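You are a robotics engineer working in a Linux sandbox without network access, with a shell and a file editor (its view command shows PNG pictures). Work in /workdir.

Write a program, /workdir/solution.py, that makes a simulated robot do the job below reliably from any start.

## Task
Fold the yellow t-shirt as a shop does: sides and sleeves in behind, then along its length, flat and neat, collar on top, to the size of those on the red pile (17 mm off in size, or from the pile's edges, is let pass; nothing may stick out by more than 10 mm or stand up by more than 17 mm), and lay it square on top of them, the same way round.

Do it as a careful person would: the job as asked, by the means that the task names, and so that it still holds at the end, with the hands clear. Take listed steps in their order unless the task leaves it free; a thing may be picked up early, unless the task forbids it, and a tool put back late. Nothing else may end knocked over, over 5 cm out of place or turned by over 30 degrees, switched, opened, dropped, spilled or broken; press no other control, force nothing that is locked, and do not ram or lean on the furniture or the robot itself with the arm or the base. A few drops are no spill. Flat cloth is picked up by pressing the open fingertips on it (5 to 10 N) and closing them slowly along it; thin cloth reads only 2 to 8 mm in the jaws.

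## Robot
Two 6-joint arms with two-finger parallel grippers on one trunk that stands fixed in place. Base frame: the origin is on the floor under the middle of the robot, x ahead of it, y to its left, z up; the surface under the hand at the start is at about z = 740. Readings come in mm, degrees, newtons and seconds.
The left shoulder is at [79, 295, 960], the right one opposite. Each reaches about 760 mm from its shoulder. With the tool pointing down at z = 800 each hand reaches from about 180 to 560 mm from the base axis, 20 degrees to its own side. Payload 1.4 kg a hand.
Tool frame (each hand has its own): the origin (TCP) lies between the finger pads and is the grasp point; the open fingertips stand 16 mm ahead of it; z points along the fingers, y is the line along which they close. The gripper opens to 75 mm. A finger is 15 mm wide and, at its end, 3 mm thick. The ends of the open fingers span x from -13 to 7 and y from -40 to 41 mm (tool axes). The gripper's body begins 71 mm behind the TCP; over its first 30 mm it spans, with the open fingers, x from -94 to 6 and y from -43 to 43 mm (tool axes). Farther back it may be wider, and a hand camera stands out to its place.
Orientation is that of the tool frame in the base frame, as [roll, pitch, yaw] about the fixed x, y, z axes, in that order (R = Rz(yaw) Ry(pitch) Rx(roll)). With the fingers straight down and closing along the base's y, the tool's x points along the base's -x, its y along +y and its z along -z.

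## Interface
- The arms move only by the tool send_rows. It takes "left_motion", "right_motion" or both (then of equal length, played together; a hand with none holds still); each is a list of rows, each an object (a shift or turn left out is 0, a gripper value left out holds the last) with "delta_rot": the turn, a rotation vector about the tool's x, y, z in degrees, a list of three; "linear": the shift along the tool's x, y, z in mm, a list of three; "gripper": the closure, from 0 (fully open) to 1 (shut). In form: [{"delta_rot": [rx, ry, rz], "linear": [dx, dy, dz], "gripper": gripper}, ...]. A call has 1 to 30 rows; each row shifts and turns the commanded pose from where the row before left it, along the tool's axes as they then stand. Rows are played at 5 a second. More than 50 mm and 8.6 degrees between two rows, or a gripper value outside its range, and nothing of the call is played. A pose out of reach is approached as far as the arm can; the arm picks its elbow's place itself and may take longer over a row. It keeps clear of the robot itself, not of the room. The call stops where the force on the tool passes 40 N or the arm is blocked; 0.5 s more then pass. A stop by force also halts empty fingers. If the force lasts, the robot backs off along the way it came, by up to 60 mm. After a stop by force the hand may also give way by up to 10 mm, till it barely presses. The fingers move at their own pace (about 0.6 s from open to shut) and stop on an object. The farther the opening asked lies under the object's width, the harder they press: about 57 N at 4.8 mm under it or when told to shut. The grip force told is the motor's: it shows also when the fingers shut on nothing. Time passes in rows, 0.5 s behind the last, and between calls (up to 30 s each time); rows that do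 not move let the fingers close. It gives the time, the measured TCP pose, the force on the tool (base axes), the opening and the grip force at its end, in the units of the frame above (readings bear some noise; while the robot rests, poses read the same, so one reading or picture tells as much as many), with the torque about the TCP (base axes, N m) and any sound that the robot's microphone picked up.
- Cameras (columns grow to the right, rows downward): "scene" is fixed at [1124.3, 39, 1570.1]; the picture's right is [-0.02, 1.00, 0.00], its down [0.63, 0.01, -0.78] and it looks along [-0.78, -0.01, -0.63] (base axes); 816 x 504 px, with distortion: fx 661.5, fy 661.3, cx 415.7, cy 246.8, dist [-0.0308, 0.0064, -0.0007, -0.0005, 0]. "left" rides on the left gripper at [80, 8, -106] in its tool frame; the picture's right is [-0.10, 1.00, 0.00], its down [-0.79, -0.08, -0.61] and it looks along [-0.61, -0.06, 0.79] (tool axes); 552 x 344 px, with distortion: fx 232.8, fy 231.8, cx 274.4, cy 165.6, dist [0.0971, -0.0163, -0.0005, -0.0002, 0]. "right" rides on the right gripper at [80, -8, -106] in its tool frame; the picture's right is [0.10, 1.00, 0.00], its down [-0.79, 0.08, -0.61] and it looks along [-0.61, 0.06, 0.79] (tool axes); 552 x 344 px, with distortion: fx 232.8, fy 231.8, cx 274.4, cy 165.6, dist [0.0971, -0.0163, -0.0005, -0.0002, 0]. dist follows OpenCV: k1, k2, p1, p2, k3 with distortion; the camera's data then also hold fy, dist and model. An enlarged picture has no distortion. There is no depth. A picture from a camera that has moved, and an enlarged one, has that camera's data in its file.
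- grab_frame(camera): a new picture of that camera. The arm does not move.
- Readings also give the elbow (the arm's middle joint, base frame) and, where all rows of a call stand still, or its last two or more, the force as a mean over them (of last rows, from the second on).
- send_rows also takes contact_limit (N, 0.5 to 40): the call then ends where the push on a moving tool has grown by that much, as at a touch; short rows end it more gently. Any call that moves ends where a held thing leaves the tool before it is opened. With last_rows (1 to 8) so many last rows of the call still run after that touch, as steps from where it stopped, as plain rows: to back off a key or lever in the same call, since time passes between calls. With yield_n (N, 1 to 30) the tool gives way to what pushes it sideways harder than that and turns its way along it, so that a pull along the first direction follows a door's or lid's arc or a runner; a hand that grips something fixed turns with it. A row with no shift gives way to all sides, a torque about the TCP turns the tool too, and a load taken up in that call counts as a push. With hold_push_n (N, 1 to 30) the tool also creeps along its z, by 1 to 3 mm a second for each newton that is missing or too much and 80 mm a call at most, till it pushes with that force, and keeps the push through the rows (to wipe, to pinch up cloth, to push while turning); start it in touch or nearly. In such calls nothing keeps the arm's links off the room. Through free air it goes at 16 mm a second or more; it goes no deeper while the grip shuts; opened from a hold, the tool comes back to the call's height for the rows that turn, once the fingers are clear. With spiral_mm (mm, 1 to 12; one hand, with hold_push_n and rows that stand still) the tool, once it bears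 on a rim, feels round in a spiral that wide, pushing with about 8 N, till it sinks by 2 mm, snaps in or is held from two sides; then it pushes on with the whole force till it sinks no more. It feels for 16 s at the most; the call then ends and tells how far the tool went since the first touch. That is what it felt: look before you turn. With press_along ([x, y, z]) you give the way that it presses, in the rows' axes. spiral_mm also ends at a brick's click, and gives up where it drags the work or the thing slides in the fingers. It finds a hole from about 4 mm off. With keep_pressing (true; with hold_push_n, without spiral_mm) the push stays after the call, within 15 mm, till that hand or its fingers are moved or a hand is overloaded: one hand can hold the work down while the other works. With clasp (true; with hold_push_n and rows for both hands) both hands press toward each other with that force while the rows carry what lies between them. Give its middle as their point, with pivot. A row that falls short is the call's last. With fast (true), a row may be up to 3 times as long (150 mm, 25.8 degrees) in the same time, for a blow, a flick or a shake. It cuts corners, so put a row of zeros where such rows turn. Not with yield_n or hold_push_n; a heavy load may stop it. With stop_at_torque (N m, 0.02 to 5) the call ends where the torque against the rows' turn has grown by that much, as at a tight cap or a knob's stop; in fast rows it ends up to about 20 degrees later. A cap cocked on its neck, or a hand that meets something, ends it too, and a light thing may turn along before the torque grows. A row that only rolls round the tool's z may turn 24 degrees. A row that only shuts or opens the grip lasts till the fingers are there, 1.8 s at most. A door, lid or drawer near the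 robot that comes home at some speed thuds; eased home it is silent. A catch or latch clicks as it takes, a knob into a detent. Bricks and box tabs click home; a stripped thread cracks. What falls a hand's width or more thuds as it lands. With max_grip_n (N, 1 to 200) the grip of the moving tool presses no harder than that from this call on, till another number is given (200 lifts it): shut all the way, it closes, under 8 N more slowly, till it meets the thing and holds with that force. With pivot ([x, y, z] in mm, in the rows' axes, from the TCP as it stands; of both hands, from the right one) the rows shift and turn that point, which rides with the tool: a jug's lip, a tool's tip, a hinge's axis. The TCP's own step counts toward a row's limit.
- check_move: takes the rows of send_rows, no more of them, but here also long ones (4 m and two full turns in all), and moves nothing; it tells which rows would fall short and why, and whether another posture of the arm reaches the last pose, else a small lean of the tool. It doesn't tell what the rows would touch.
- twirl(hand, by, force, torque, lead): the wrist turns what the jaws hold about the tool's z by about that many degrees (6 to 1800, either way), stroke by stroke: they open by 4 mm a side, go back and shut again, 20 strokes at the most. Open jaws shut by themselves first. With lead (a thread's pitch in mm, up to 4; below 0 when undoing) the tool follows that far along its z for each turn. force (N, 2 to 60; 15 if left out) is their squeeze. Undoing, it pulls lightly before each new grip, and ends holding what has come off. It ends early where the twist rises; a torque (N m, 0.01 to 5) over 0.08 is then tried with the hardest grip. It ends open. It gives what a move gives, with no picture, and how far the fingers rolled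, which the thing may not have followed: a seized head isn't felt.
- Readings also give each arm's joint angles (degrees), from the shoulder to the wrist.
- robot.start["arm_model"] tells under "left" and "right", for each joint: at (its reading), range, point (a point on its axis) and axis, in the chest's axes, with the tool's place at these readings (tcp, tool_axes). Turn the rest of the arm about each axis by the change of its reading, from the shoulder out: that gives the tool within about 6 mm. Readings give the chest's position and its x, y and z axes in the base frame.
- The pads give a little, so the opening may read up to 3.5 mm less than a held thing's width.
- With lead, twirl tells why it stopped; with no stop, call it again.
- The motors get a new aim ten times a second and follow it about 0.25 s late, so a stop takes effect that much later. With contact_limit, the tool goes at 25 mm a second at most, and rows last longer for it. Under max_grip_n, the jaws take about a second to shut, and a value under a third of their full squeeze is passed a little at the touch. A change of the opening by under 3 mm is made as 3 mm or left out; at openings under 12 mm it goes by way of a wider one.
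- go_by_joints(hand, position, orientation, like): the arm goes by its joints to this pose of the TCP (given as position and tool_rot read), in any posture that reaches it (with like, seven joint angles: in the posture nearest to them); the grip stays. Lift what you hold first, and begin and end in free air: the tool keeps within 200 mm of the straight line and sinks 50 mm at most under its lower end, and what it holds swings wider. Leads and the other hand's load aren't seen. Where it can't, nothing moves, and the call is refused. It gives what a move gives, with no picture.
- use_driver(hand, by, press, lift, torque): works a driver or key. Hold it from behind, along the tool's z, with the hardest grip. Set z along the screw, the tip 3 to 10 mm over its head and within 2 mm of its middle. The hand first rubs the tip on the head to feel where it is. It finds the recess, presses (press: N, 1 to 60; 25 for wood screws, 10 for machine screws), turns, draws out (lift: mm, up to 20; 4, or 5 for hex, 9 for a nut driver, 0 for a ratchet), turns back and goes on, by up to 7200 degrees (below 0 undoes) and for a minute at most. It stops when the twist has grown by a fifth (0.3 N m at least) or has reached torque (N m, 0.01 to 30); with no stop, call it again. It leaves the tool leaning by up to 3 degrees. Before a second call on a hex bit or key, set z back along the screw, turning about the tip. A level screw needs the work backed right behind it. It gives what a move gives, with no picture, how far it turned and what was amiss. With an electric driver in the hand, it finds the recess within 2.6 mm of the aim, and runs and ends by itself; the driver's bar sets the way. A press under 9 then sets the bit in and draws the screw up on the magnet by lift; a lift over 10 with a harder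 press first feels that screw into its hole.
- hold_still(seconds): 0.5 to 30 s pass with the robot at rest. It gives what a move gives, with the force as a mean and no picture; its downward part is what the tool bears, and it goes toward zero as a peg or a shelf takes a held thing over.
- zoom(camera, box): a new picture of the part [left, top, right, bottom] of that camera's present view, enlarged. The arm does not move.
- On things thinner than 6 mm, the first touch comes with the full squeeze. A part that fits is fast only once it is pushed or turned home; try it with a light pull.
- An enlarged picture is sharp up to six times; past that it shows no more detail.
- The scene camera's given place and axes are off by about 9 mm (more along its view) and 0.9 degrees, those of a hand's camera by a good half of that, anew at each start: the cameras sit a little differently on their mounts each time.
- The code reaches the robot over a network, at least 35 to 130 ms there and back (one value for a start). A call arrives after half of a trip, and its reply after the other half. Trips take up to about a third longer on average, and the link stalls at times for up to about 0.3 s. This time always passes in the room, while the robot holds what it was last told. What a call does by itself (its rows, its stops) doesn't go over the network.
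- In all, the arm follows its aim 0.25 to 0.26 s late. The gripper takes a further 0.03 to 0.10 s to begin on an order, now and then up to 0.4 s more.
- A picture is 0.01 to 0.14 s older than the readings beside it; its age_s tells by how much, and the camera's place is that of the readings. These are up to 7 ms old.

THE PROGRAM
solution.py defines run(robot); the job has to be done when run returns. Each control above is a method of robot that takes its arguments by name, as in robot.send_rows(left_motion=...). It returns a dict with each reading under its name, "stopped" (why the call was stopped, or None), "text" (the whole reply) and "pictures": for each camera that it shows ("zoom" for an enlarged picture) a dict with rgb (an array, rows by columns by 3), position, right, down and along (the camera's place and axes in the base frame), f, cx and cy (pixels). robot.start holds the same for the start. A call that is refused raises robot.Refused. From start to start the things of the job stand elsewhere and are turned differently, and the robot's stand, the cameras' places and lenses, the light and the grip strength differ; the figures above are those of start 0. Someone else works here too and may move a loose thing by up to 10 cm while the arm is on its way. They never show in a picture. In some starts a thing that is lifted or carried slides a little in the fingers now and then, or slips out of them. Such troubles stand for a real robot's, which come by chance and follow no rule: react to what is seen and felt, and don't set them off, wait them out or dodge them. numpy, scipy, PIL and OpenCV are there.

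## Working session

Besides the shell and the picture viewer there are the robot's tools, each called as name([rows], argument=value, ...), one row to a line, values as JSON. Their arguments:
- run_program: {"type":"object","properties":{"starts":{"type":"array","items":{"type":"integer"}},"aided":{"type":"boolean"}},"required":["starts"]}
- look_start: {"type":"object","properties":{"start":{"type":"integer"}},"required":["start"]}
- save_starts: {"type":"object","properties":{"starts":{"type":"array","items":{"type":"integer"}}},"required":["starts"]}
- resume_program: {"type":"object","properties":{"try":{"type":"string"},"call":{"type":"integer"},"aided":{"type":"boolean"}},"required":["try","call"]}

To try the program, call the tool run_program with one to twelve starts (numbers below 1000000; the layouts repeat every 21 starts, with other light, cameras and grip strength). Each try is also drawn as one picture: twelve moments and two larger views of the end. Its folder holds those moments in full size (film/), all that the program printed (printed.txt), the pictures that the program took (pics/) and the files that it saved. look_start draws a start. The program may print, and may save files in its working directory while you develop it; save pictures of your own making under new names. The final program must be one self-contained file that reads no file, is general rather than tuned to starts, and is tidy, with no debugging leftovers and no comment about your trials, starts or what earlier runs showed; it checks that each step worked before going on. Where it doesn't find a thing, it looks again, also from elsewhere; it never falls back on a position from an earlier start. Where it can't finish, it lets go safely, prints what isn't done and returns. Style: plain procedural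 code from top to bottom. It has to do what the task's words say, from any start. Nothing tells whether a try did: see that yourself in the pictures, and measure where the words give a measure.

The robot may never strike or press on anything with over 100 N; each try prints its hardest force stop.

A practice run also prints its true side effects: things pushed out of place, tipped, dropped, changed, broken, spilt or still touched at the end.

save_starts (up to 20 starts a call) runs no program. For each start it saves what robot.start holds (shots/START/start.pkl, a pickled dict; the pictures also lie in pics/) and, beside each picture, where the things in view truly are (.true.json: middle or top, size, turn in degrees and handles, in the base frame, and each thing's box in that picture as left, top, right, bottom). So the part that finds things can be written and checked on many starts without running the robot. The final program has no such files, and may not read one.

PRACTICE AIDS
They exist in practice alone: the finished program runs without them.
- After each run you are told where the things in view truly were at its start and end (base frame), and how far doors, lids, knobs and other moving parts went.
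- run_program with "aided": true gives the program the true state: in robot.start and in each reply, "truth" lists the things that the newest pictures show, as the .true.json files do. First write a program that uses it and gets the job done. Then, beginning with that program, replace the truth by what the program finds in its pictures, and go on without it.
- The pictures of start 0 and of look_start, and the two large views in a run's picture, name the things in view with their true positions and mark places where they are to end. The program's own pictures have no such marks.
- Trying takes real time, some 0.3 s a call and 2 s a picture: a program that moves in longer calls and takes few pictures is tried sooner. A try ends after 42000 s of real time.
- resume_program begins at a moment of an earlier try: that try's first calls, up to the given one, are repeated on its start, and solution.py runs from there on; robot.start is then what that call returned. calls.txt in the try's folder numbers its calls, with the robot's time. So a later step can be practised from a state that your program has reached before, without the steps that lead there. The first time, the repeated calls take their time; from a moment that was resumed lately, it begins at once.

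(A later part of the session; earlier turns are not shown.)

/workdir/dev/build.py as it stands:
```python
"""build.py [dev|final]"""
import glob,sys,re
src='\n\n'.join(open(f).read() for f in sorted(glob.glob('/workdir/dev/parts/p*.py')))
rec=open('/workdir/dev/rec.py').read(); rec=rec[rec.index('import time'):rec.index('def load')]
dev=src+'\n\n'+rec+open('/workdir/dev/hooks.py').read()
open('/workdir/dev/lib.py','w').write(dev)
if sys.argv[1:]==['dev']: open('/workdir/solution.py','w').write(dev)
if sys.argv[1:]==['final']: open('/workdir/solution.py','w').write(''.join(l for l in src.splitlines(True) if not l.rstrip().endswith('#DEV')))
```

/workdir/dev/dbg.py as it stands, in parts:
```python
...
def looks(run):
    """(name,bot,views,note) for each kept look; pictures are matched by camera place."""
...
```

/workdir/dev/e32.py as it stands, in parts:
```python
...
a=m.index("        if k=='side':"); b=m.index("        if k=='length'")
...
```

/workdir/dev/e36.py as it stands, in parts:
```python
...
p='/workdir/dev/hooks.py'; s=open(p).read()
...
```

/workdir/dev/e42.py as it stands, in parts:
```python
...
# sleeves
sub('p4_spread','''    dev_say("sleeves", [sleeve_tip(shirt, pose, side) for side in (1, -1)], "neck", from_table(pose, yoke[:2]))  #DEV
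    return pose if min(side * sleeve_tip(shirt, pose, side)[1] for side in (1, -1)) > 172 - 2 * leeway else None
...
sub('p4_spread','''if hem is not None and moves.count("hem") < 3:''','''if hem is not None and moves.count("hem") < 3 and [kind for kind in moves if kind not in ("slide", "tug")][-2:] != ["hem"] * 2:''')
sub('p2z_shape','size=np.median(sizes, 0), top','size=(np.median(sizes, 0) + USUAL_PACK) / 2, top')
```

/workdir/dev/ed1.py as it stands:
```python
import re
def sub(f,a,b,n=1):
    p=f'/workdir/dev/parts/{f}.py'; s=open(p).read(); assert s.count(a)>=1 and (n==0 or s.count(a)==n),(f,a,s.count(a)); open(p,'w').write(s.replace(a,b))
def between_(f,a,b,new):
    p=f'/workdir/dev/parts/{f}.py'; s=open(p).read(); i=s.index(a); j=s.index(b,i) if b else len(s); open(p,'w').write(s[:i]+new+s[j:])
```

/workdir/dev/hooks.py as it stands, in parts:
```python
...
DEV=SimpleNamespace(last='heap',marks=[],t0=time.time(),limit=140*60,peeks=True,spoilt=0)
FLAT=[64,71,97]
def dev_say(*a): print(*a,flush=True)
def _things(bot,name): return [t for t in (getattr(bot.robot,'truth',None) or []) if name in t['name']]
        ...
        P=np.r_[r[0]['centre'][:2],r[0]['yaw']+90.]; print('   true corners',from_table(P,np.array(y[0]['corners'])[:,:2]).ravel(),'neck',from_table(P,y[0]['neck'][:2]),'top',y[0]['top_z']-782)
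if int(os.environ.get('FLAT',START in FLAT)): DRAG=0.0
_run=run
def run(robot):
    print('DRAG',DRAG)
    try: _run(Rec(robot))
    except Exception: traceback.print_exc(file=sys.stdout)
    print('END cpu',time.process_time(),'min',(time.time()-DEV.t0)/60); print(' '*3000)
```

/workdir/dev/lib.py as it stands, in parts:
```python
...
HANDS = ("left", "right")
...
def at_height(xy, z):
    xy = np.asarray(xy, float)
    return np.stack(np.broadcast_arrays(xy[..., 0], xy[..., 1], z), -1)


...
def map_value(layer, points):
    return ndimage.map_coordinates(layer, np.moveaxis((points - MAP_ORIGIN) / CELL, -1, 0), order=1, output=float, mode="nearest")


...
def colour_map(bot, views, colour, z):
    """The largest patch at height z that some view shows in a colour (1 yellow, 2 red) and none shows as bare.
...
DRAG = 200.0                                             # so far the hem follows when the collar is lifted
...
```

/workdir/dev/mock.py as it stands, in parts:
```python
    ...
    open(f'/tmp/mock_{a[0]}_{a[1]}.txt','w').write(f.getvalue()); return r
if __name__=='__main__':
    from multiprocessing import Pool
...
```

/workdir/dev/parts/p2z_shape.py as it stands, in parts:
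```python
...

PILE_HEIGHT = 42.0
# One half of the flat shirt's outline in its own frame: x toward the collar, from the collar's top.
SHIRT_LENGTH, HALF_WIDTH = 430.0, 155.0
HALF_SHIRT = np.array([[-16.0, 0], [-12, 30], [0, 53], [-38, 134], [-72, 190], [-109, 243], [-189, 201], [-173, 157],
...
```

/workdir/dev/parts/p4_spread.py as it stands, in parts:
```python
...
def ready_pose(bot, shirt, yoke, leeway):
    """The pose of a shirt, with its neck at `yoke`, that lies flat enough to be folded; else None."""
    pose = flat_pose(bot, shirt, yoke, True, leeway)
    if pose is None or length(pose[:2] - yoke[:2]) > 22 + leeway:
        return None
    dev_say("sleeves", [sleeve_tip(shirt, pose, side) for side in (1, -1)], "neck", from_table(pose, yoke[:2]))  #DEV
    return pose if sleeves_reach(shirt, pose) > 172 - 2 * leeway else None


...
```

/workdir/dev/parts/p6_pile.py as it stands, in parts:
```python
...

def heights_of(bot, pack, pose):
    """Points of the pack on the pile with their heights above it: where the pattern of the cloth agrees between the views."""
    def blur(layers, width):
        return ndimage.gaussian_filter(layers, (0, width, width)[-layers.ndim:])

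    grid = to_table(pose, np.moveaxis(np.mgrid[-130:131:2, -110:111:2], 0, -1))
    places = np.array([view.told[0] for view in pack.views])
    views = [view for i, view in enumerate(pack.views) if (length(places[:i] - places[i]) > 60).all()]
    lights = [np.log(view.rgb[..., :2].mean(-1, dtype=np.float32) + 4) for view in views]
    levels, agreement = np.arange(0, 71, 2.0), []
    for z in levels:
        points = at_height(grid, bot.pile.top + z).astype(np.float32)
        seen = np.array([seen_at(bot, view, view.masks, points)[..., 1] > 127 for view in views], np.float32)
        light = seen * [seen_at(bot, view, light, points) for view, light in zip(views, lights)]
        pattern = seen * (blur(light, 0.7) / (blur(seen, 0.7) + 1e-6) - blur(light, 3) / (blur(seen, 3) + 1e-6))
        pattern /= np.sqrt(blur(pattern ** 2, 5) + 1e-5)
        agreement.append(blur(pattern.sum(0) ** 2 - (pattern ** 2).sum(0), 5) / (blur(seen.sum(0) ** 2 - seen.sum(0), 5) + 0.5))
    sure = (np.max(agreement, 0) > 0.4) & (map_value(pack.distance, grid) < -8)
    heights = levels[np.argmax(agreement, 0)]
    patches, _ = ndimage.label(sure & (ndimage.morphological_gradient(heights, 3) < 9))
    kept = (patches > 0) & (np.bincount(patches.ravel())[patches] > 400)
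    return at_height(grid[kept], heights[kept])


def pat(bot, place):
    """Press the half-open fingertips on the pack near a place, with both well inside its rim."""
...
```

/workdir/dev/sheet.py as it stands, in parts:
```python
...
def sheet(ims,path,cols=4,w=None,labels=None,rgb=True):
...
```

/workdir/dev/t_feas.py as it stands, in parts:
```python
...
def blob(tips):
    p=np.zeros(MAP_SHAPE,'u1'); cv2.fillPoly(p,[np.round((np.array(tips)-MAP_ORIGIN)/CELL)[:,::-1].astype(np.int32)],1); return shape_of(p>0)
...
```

```bash
cd /workdir/dev; python3 - <<'E'
from ed1 import *
sub('p2z_shape','PILE_HEIGHT = 42.0\n','PILE_HEIGHT = 42.0\nUSUAL_PACK = np.array([225.0, 186])                      # how large such a shirt looks when folded; it steadies the measure\n')
import re
s=open('hooks.py').read()
s=s.replace("FLAT=[64,71,97]\n","").replace("if int(os.environ.get('FLAT',START in FLAT)): DRAG=0.0\n","").replace("    print('DRAG',DRAG)\n","")
open('hooks.py','w').write(s)
E
python3 build.py; ./py t_hardn.py 032 63:95,148 64:133 65:123 68:95,107,268 71:142,154 74:92,334 82:108,120 97:222 45:220 2>&1 | sed 's/yoke?[^|]*| //g; s/hem? [^|]*| //g; s/flat? [^|]*| //g; s/shoulders at \([-0-9]*\)[.0-9]* \([0-9]*\)[^|]*/sh \2 /g; s/sleeves \[[^|]*| //' | cut -c1-200
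```

```text
63#95 shoulders D -> hem c3 s1 10s
    neck? 1.07 [746.8 176.6 -16.2] | sh 147 |  [ -55.1 -151.7]] | lays [('shoulders', 24), ('hem', 6)]
63#148 hem D -> shoulders c11 s2 3s
    neck? 1.27 [698.6 174.9 -14. ] | sh 159 |  [ -61.9 -160.1]] | sleeves again? 314.9230672031538 10.849534639040636
64#133 READY
    neck? 0.94 [744.4 60.9 -12.8] | sh 143 |  [ -48.8 -147.5]] | sleeves again? 288.82297851231493 None
65#123 READY
    neck? 0.91 [769.5 102.4 -9.3] | sh 152 |  [ -61.9 -157.6]] | sleeves again? 302.1820786384225 18.216346577003268
68#95 shoulders D -> hem c3 s2 3s
    neck? 3.17 [ 482.4 -255.7 -78.7] | one side? 0.53 [351.7 -4.5 129.6] | lays [('hem', 6)]
68#107 hem D -> shoulders c5 s1 3s
    neck? 0.67 [ 311. -192.9 -155.8] | sh 158 |  [ -54.5 -158. ]] | sleeves again? 311.5510899264527 5.433184738623952
68#268 hem D -> shoulders c11 s4 3s
    neck? 0.75 [702.5 40.7 -8.3] | sh 158 |  [ -60.4 -155.2]] | sleeves again? 314.7818924650693 11.23776295795954
71#142 shoulders D -> hem c7 s2 3s
    neck? 4.26 [658.7 144.1 -1.4] | one side? 0.56 [381.1 7.2 235.8] | lays [('hem', 10)]
71#154 hem D -> hem c12 s2 3s
    neck? 2.97 [645.2 296.8 70. ] | one side? 0.54 [535.9 26.5 289.6] | lays [('hem', 23)]
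74#92 shoulders D -> shoulders c14 s4 8s
    neck? 1.04 [724.5 163.2 -18.9] | sh 158 |  [ -69.1 -153. ]] | sleeves again? 312.9865279085102 14.026276475188833
74#334 hem D -> shoulders c11 s2 3s
    neck? 1.02 [687.6 174.4 -22.4] | sh 158 |  [ -63.9 -153.9]] | sleeves again? 309.9719164509176 11.473106863303732
82#108 shoulders U -> hem c4 s1 3s
    neck? 4.02 [ 288.6 -410.4 -147.2] | one side? 0.55 [ 616. -357.9 355.7] | lays [('hem', 7)]
82#120 hem D -> shoulders c10 s1 2s
    neck? 0.63 [ 358.5 -334.4 -143.8] | sh 161 |  [ -63.3 -159. ]] | sleeves again? 318.2162913673758 10.463089113101741
97#222 READY
    neck? 1.60 [ 743.4 -116.5 27. ] | sh 155 |  [ -77. -140.9]] | sleeves again? 298.2506845696333 None
45#220 shoulders D -> shoulders c12 s1 3s
    neck? 0.88 [ 305.7 -340.3 -144.3] | sh 158 |  [ -65.7 -156.2]] | sleeves again? 313.71850822934863 11.644820977504871
```

View /workdir/view/a.png

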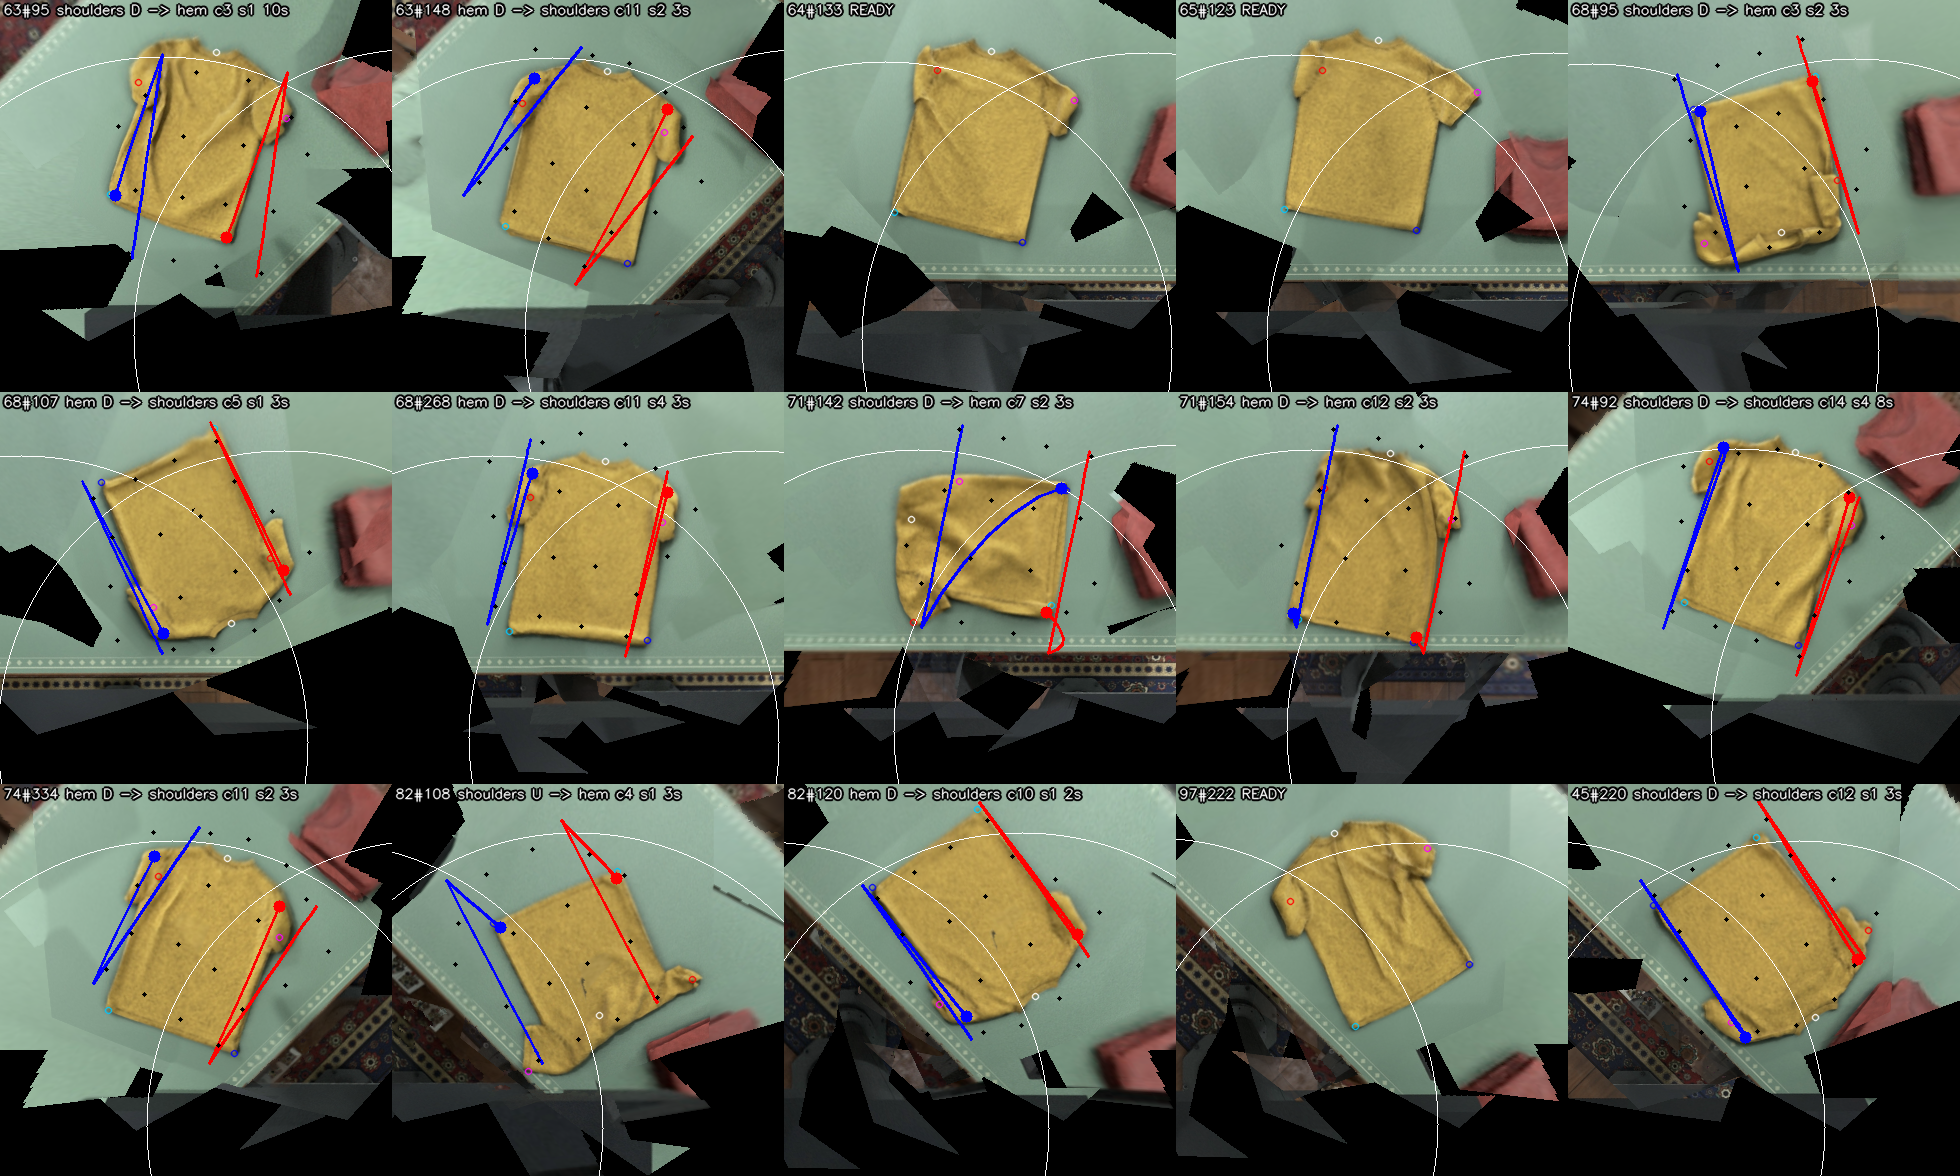

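```bash
cd /workdir/dev; python3 - <<'E'
from ed1 import *
sub('p4_spread','> 172 - 2 * leeway','> 192 - 2 * leeway')
E
python3 build.py; cat > t_h3.py <<'E'
from dbg import *
import glob,os,lib,inspect
from multiprocessing import Pool
def one(r):
    out=[]
    for name,bot,views,k in looks(r):
        if name!='pats': continue
        seen=SimpleNamespace(patch=np.zeros(1)); m=np.zeros(colour_map(bot,views[:1],1,bot.pile.top).shape,'u1')
        from t_feas import blob
        pack=blob(k['outline']); pack.views=[v for v in views if v.camera in HANDS]
        y=[t for t in k['truth'] if 'yellow' in t['name']][0]
        src=inspect.getsource(lib.heights_of).replace('return at_height(grid[kept], heights[kept])','return heights, kept, np.max(agreement,0)'); G=dict(vars(lib)); exec(src,G)
        H,kept,A=G['heights_of'](bot,pack,bot.pile.pose)
        im=cv2.applyColorMap((H*3.6).astype('u1'),cv2.COLORMAP_JET)[...,::-1]*kept[...,None]; h=np.sort(np.r_[np.zeros(20),H[kept]])[-20]
        out.append((cv2.resize(im[::-1,::-1].astype('u1'),None,fx=1.5,fy=1.5,interpolation=0),f"{r.split('start')[1]} {h:.0f}/{y['top_z']-782:.0f}"))
    return out
if __name__=='__main__':
    runs=sorted(os.path.basename(p) for a in sys.argv[1:] for p in glob.glob(f'/workdir/runs/{a}*'))
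    with Pool(2) as p: R=sum(p.map(one,runs),[])
    sheet([a for a,_ in R],'/workdir/view/a.png',11,labels=[b for _,b in R]); print([b for _,b in R])
E
timeout 550 ./py t_h3.py 032_start82 032_start45 029_start32 029_start39 030_start47 030_start54 030_start23 030_start25 030_start43 031_start44 031_start50 031_start53 031_start59
```

```text
['32 44/44', '32 44/44', '32 68/44', '32 48/34', '39 64/40', '39 28/39', '39 30/39', '23 34/38', '25 36/46', '25 32/44', '25 68/44', '25 32/37', '25 36/34', '25 36/34', '43 32/35', '47 30/34', '54 26/32', '54 32/32', '54 32/32', '44 34/45', '44 34/44', '44 40/44', '50 38/39', '50 34/38', '50 34/38', '53 44/44', '53 42/44', '53 42/42', '53 42/42', '59 46/55', '59 38/48', '45 30/32', '45 36/32', '82 70/32', '82 70/32', '82 24/32']
```

View /workdir/view/a.png

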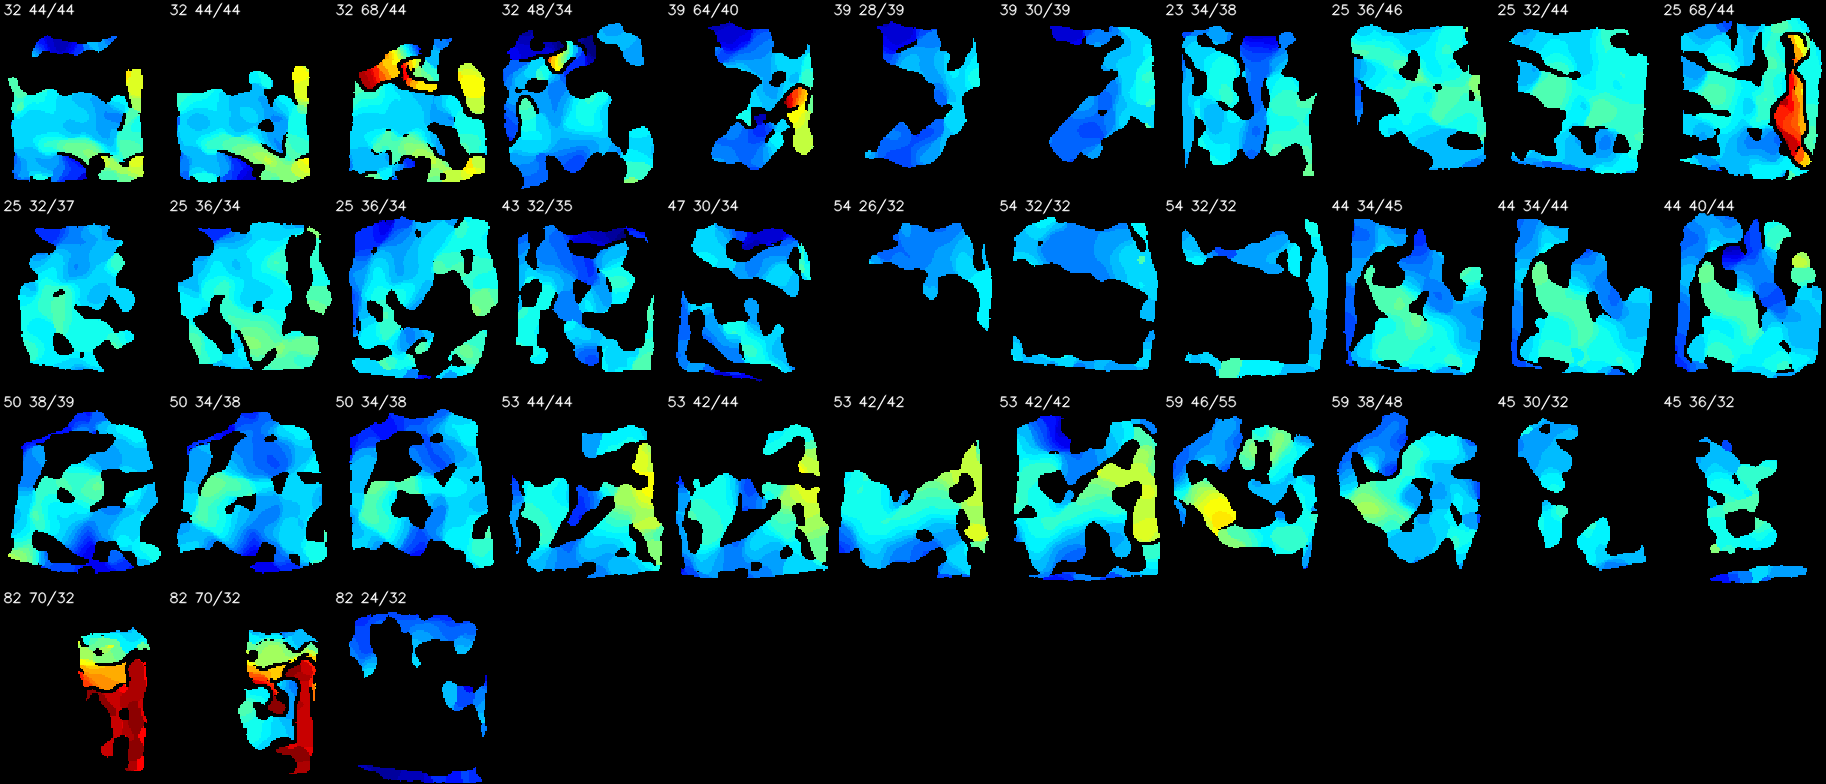

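```bash
cd /workdir/dev; python3 - <<'E'
from ed1 import *
between_('p6_pile','    sure = (np.max(agreement','def pat(','''    heights = levels[np.argmax(agreement, 0)]
    rival = np.max(agreement, 0, where=np.abs(levels[:, None, None] - heights) > 15, initial=0)
    sure = (np.max(agreement, 0) > np.maximum(rival + 0.12, 0.4)) & (map_value(pack.distance, grid) < -8)
    patches, _ = ndimage.label(sure & (ndimage.morphological_gradient(heights, 3) < 9))
    kept = (patches > 0) & (np.bincount(patches.ravel())[patches] > 400) & ~np.isin(patches, patches[heights > levels[-1] - 9])
    return at_height(grid[kept], heights[kept])


''')
E
python3 build.py; timeout 550 ./py t_h3.py 032_start82 032_start45 029_start32 029_start39 030_start47 030_start54 030_start23 030_start25 030_start43 031_start44 031_start50 031_start53 031_start59 030_start24 030_start27 030_start28 030_start42 031_start57 031_start49
```

```text
['32 42/44', '32 44/44', '32 44/44', '32 36/34', '39 26/40', '39 28/39', '39 30/39', '23 34/38', '24 30/33', '24 28/33', '25 36/46', '25 32/44', '25 50/44', '25 32/37', '25 36/34', '25 36/34', '27 32/33', '28 32/34', '28 46/34', '28 30/35', '42 30/33', '42 28/33', '42 28/33', '42 38/37', '42 34/35', '43 32/35', '47 30/34', '54 26/32', '54 32/32', '54 32/32', '44 34/45', '44 34/44', '44 40/44', '49 30/34', '49 30/34', '50 38/39', '50 34/38', '50 34/38', '53 44/44', '53 42/44', '53 40/42', '53 42/42', '57 28/33', '59 46/55', '59 38/48', '45 30/32', '45 36/32', '82 0/32', '82 32/32', '82 24/32']
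```

```bash
cd /workdir/dev; ls; wc -l parts/*; ls /workdir
```

```text
__pycache__
both.sh
build.py
cal0.py
cal1.py
cal2.py
collars.pkl
collars2.pkl
dbg.py
e30.py
e31.py
e32.py
e33.py
e34.py
e35.py
e36.py
e37.py
e38.py
e39.py
e40.py
e41.py
e42.py
ed1.py
ed2.py
ed3.py
ends.pkl
ex.py
ex2.py
hooks.py
kin.py
layouts.pkl
lays.py
lib.py
mk16.py
mkset.py
mock.py
mot0.py
neckR.pkl
nudges.py
parts
parts_A
parts_A2
parts_B
parts_C
parts_D
parts_old1
parts_old2
parts_old3
parts_old4
parts_old5
peeks.py
py
rec.py
set016.pkl
setA.pkl
sets.py
shear.py
sheet.py
show.py
show2.py
show3.py
show4.py
show5.py
show6.py
show7.py
show8.py
show9.py
sleeves.py
slides.pkl
summ.py
t_17.py
t_carry.py
t_cg.py
t_close.py
t_col.py
t_cuff.py
t_drag.py
t_drawn.py
t_face.py
t_face2.py
t_face3.py
t_face4.py
t_face5.py
t_feas.py
t_fric.py
t_gap.py
t_h2.py
t_h3.py
t_hard.py
t_hardn.py
t_height.py
t_held.py
t_hull.py
t_lay.py
t_lay2.py
t_lay3.py
t_lay4.py
t_layouts.py
t_len.py
t_map.py
t_match.py
t_neck.py
t_neck2.py
t_new.py
t_next.py
t_off.py
t_pile.py
t_pile2.py
t_pile3.py
t_pile4.py
t_pile5.py
t_pile6.py
t_plan.py
t_pose.py
t_rec.py
t_rep.py
t_scene.py
t_set.py
t_sh.py
t_shd.py
t_slide.py
t_slide2.py
t_tip.py
t_tow.py
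t_tow2.py
t_towfit.py
t_towoff.py
t_track.py
t_tug.py
t_tug2.py
t_verd.py
t_ws.py
t_x10.py
t_x3.py
t_x4.py
t_x5.py
t_x6.py
t_x9.py
tows.py
v.py
vis0.py
widths.py
x1.py
x2.py
x3.py
x4.py
x5.py
x6.py
x7.py
x8.py
   110 parts/p0_head.py
   215 parts/p1_arm.py
   398 parts/p2_sight.py
   235 parts/p2z_shape.py
   470 parts/p3_hands.py
   381 parts/p4_spread.py
   248 parts/p5_fold.py
   196 parts/p6_pile.py
    34 parts/p7_run.py
  2287 total
dev
pics
runs
shots
solution.py
start0
view
```

```bash
cd /workdir/dev; cp -r parts parts_E; python3 build.py dev; cat hooks.py; (timeout 400 ./py mock.py 2u 14d | tail -30)
```

```text
# ================= development hooks
import os, sys, time, pickle, traceback
np.set_printoptions(precision=1,suppress=True,linewidth=220)
try: START=int(os.getcwd().split('start')[-1].split('_')[0])
except Exception: START=0
DEV=SimpleNamespace(last='heap',marks=[],t0=time.time(),limit=140*60,peeks=True,spoilt=0)
def dev_say(*a): print(*a,flush=True)
def _things(bot,name): return [t for t in (getattr(bot.robot,'truth',None) or []) if name in t['name']]
def slim(bot):
    return {k:v for k,v in vars(bot).items() if k in('errors','arms','scene_errors','table','table_z','pile','mounts','casts','fingertips')}|{'lenses':{h:{k:v for k,v in l.items() if k!='rgb'} for h,l in bot.lenses.items()}}
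def dev_pile(bot): print('PILE',bot.pile.pose,bot.pile.size,[(t['centre'],t['yaw']) for t in _things(bot,'red')])
def dev_look(bot,shirt,height):
    bot.robot.note('look',what=DEV.last,bot=slim(bot),views=[{a:b for a,b in vars(v).items() if a not in('masks','rgb')} for v in shirt.views],outline=shirt.outline,truth=bot.robot.truth,marks=DEV.marks,height=height)
    y=_things(bot,'yellow'); print(f'LOOK #{bot.robot.n} after {DEV.last} t={(time.time()-DEV.t0)/60:.0f}min area',len(shirt.points)*4,'views',len(shirt.views),{k:y[0][k] for k in('centre','top_z')} if y else None,[t['centre'] for t in _things(bot,'red')] if height>40 else '',flush=True)
    DEV.marks=[]
    if getattr(DEV,'check',None): print('   after release',edge_beyond(bot,shirt.views[1:],*DEV.check)); DEV.check=None
    if time.time()-DEV.t0>DEV.limit-(25*60 if DEV.last.split()[0] in('line','ends','cuffs') else 0): raise GiveUp('dev time limit')
def dev_neck(bot,pose):
    y=_things(bot,'yellow'); return ('neck',from_table(pose,y[0]['neck'][:2])) if y else ''
def dev_truth_face(bot,pose):
    y=_things(bot,'yellow')
    if not y: return None
    c=from_table(pose,np.array(y[0]['own_corners'])[:,:2])[:,1]; return bool(c[3]>c[2])
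def dev_face(bot,pose,picture,score,limit):
    face=dev_truth_face(bot,pose); bot.robot.note('collar',picture=picture.astype('f2'),face=face,pose=pose,after=DEV.last,neck=dev_neck(bot,pose)); print('FACE truly','up' if face else 'down','score %.3f'%score,'WRONG' if face!=(score>limit) else '',dev_neck(bot,pose))
def dev_edge(bot,side,x,y):
    bins=[(a,(x>=a)&(x<a+80)) for a in range(-420,-30,80)]; print('   edge pts',side,len(x),' '.join(f'{a+40}:{np.median(y[m]):.0f}({m.sum()})' for a,m in bins if m.any()))
def dev_line(line,side): DEV.line=line,side
def dev_trimmed(bot,move,marks,done):
    if done and move.trim:
        if move.kind=='side': move.trim(bot,marks); DEV.check=DEV.line
        print('   trimmed',{h:tip_now(bot,h)-m for h,m in marks.items()})
def dev_move(bot,move):
    DEV.last=getattr(move,'kind','slide'); slide=DEV.last=='slide'
    P={h:tip_pose(bot.arms[h],p[[0,-1 if slide else -3]]) for h,p in move.paths.items()}; DEV.marks=[p for t,_ in P.values() for p in t]
    print('MOVE',DEV.last,'strain %.1f'%move.strain,'cost %.1f'%getattr(move,'cost',0),getattr(move,'lay',getattr(move,'goal','')),*[f"{h} {t[0]}->{t[1]} jaws {bearing(T[:,:,1])} lean {np.degrees(np.arccos(-T[:,2,2]))}" for h,(t,T) in P.items()],getattr(move,'dev',''),flush=True)
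    bot.robot.note('move',kind=DEV.last,paths=move.paths)
def dev_note(bot,what,move):
    i={'missed':0,'got':0,'slid':-1}.get(what,-3)
    print('  ',what,*[f"{h} {tip_now(bot,h)-tip_pose(bot.arms[h],p[i])[0]} w{bot.reply[h+'_gripper_width']}" for h,p in move.paths.items()],bot.reply['stopped'] or '',flush=True)
    if what in('missed','lost'): DEV.last+=' '+what; print(bot.reply['text'][:400])
    if what in('laid','lost','missed','slid') and DEV.peeks:
        dev_peek(bot,np.mean([tip_now(bot,h) for h in move.paths],0),260,f'{DEV.last} {what}')
def dev_peek(bot,point,half,tag):
    lens=bot.robot.start['pictures']['scene']; v=SimpleNamespace(camera='scene',nudge=np.zeros(3),told=told_pose(lens)); W,H=816,504
    C,A=camera_pose(bot,v); c=pixels_of(lens,(point-C)@A); r=lens['f']*half/length(point-C)*np.array([1,H/W]); c=np.clip(c,r,[W,H]-r)
    try: bot.robot.zoom(camera='scene',box=np.clip(np.r_[c-r,c+r],0,[W,H,W,H]).astype(int).tolist()); bot.robot.note('peek',tag=tag)
    except Exception as e: print('peek',e)
def dev_folded(bot,shirt,pose,size):
    out=off_box(from_table(pose,shirt.outline),-size/2,size/2); print('FOLDED',pose,size,'out %.1f in %.1f'%(out.max(),out.min()),dev_neck(bot,pose)); bot.robot.note('box',pose=pose,size=size)
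def dev_spoilt(bot,faults,left):
    m=max(faults.values()); print('SPOILT' if m>0 else 'DONE' if m<=-min(left,3) else 'SPOILT marginal',*[f'{k} ({v:.1f})' for k,v in faults.items() if v>-3]); DEV.spoilt+=1
def dev_heights(bot,pose,points):
    y=_things(bot,'yellow'); h=points[:,2]
    if len(h): print('HEIGHTS n',len(h),'median',np.median(h),'p99',np.percentile(h,99),'max',h.max(),'at',from_table(bot.pile.pose,points[h.argmax(),:2]),'true',y[0]['top_z']-782 if y else None)
    DEV.last='pats'
def dev_verdict(bot,pack,pose,size,points,corners,red):
    y=_things(bot,'yellow'); r=[t for t in _things(bot,'red') if t['centre'][2]>760]
    print('VERDICT size',size-bot.pile.size,'corners',(corners-corners_of(bot.pile.size)).ravel(),'out %.1f'%off_box(from_table(pose,pack.outline),-size/2,size/2).max(),'red',red.sum())
    if y and r:
        P=np.r_[r[0]['centre'][:2],r[0]['yaw']+90.]; print('   true corners',from_table(P,np.array(y[0]['corners'])[:,:2]).ravel(),'neck',from_table(P,y[0]['neck'][:2]),'top',y[0]['top_z']-782)
_run=run
def run(robot):
    try: _run(Rec(robot))
    except Exception: traceback.print_exc(file=sys.stdout)
    print('END cpu',time.process_time(),'min',(time.time()-DEV.t0)/60); print(' '*3000)
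2 up 28s T139 line:0 ends:1 shoulders@-15:1 side-1@-15:1 SLIDE@50:1 side+1@50:1 SLIDE@178:2 length@-2:1 tow(173,263,-0)@-0:0 pat@-0:0 pat@-0:0 pat@-0:0 pat@-0:0
14 dn 72s T168 line:1 ends:1 shoulders@-23:5!gap16:carry_out<carry[9] SLIDE@-25:0 side-1s@-25:0 side-1h@-25:1 SLIDE@-25:0 side+1s@-25:0 side+1h@-25:0 1:@-25:2 length@155:2 SLIDE@50:0 tow(153,251,0)@51:0 pat@51:0 pat@51:0 pat@51:0 pat@51:0
```

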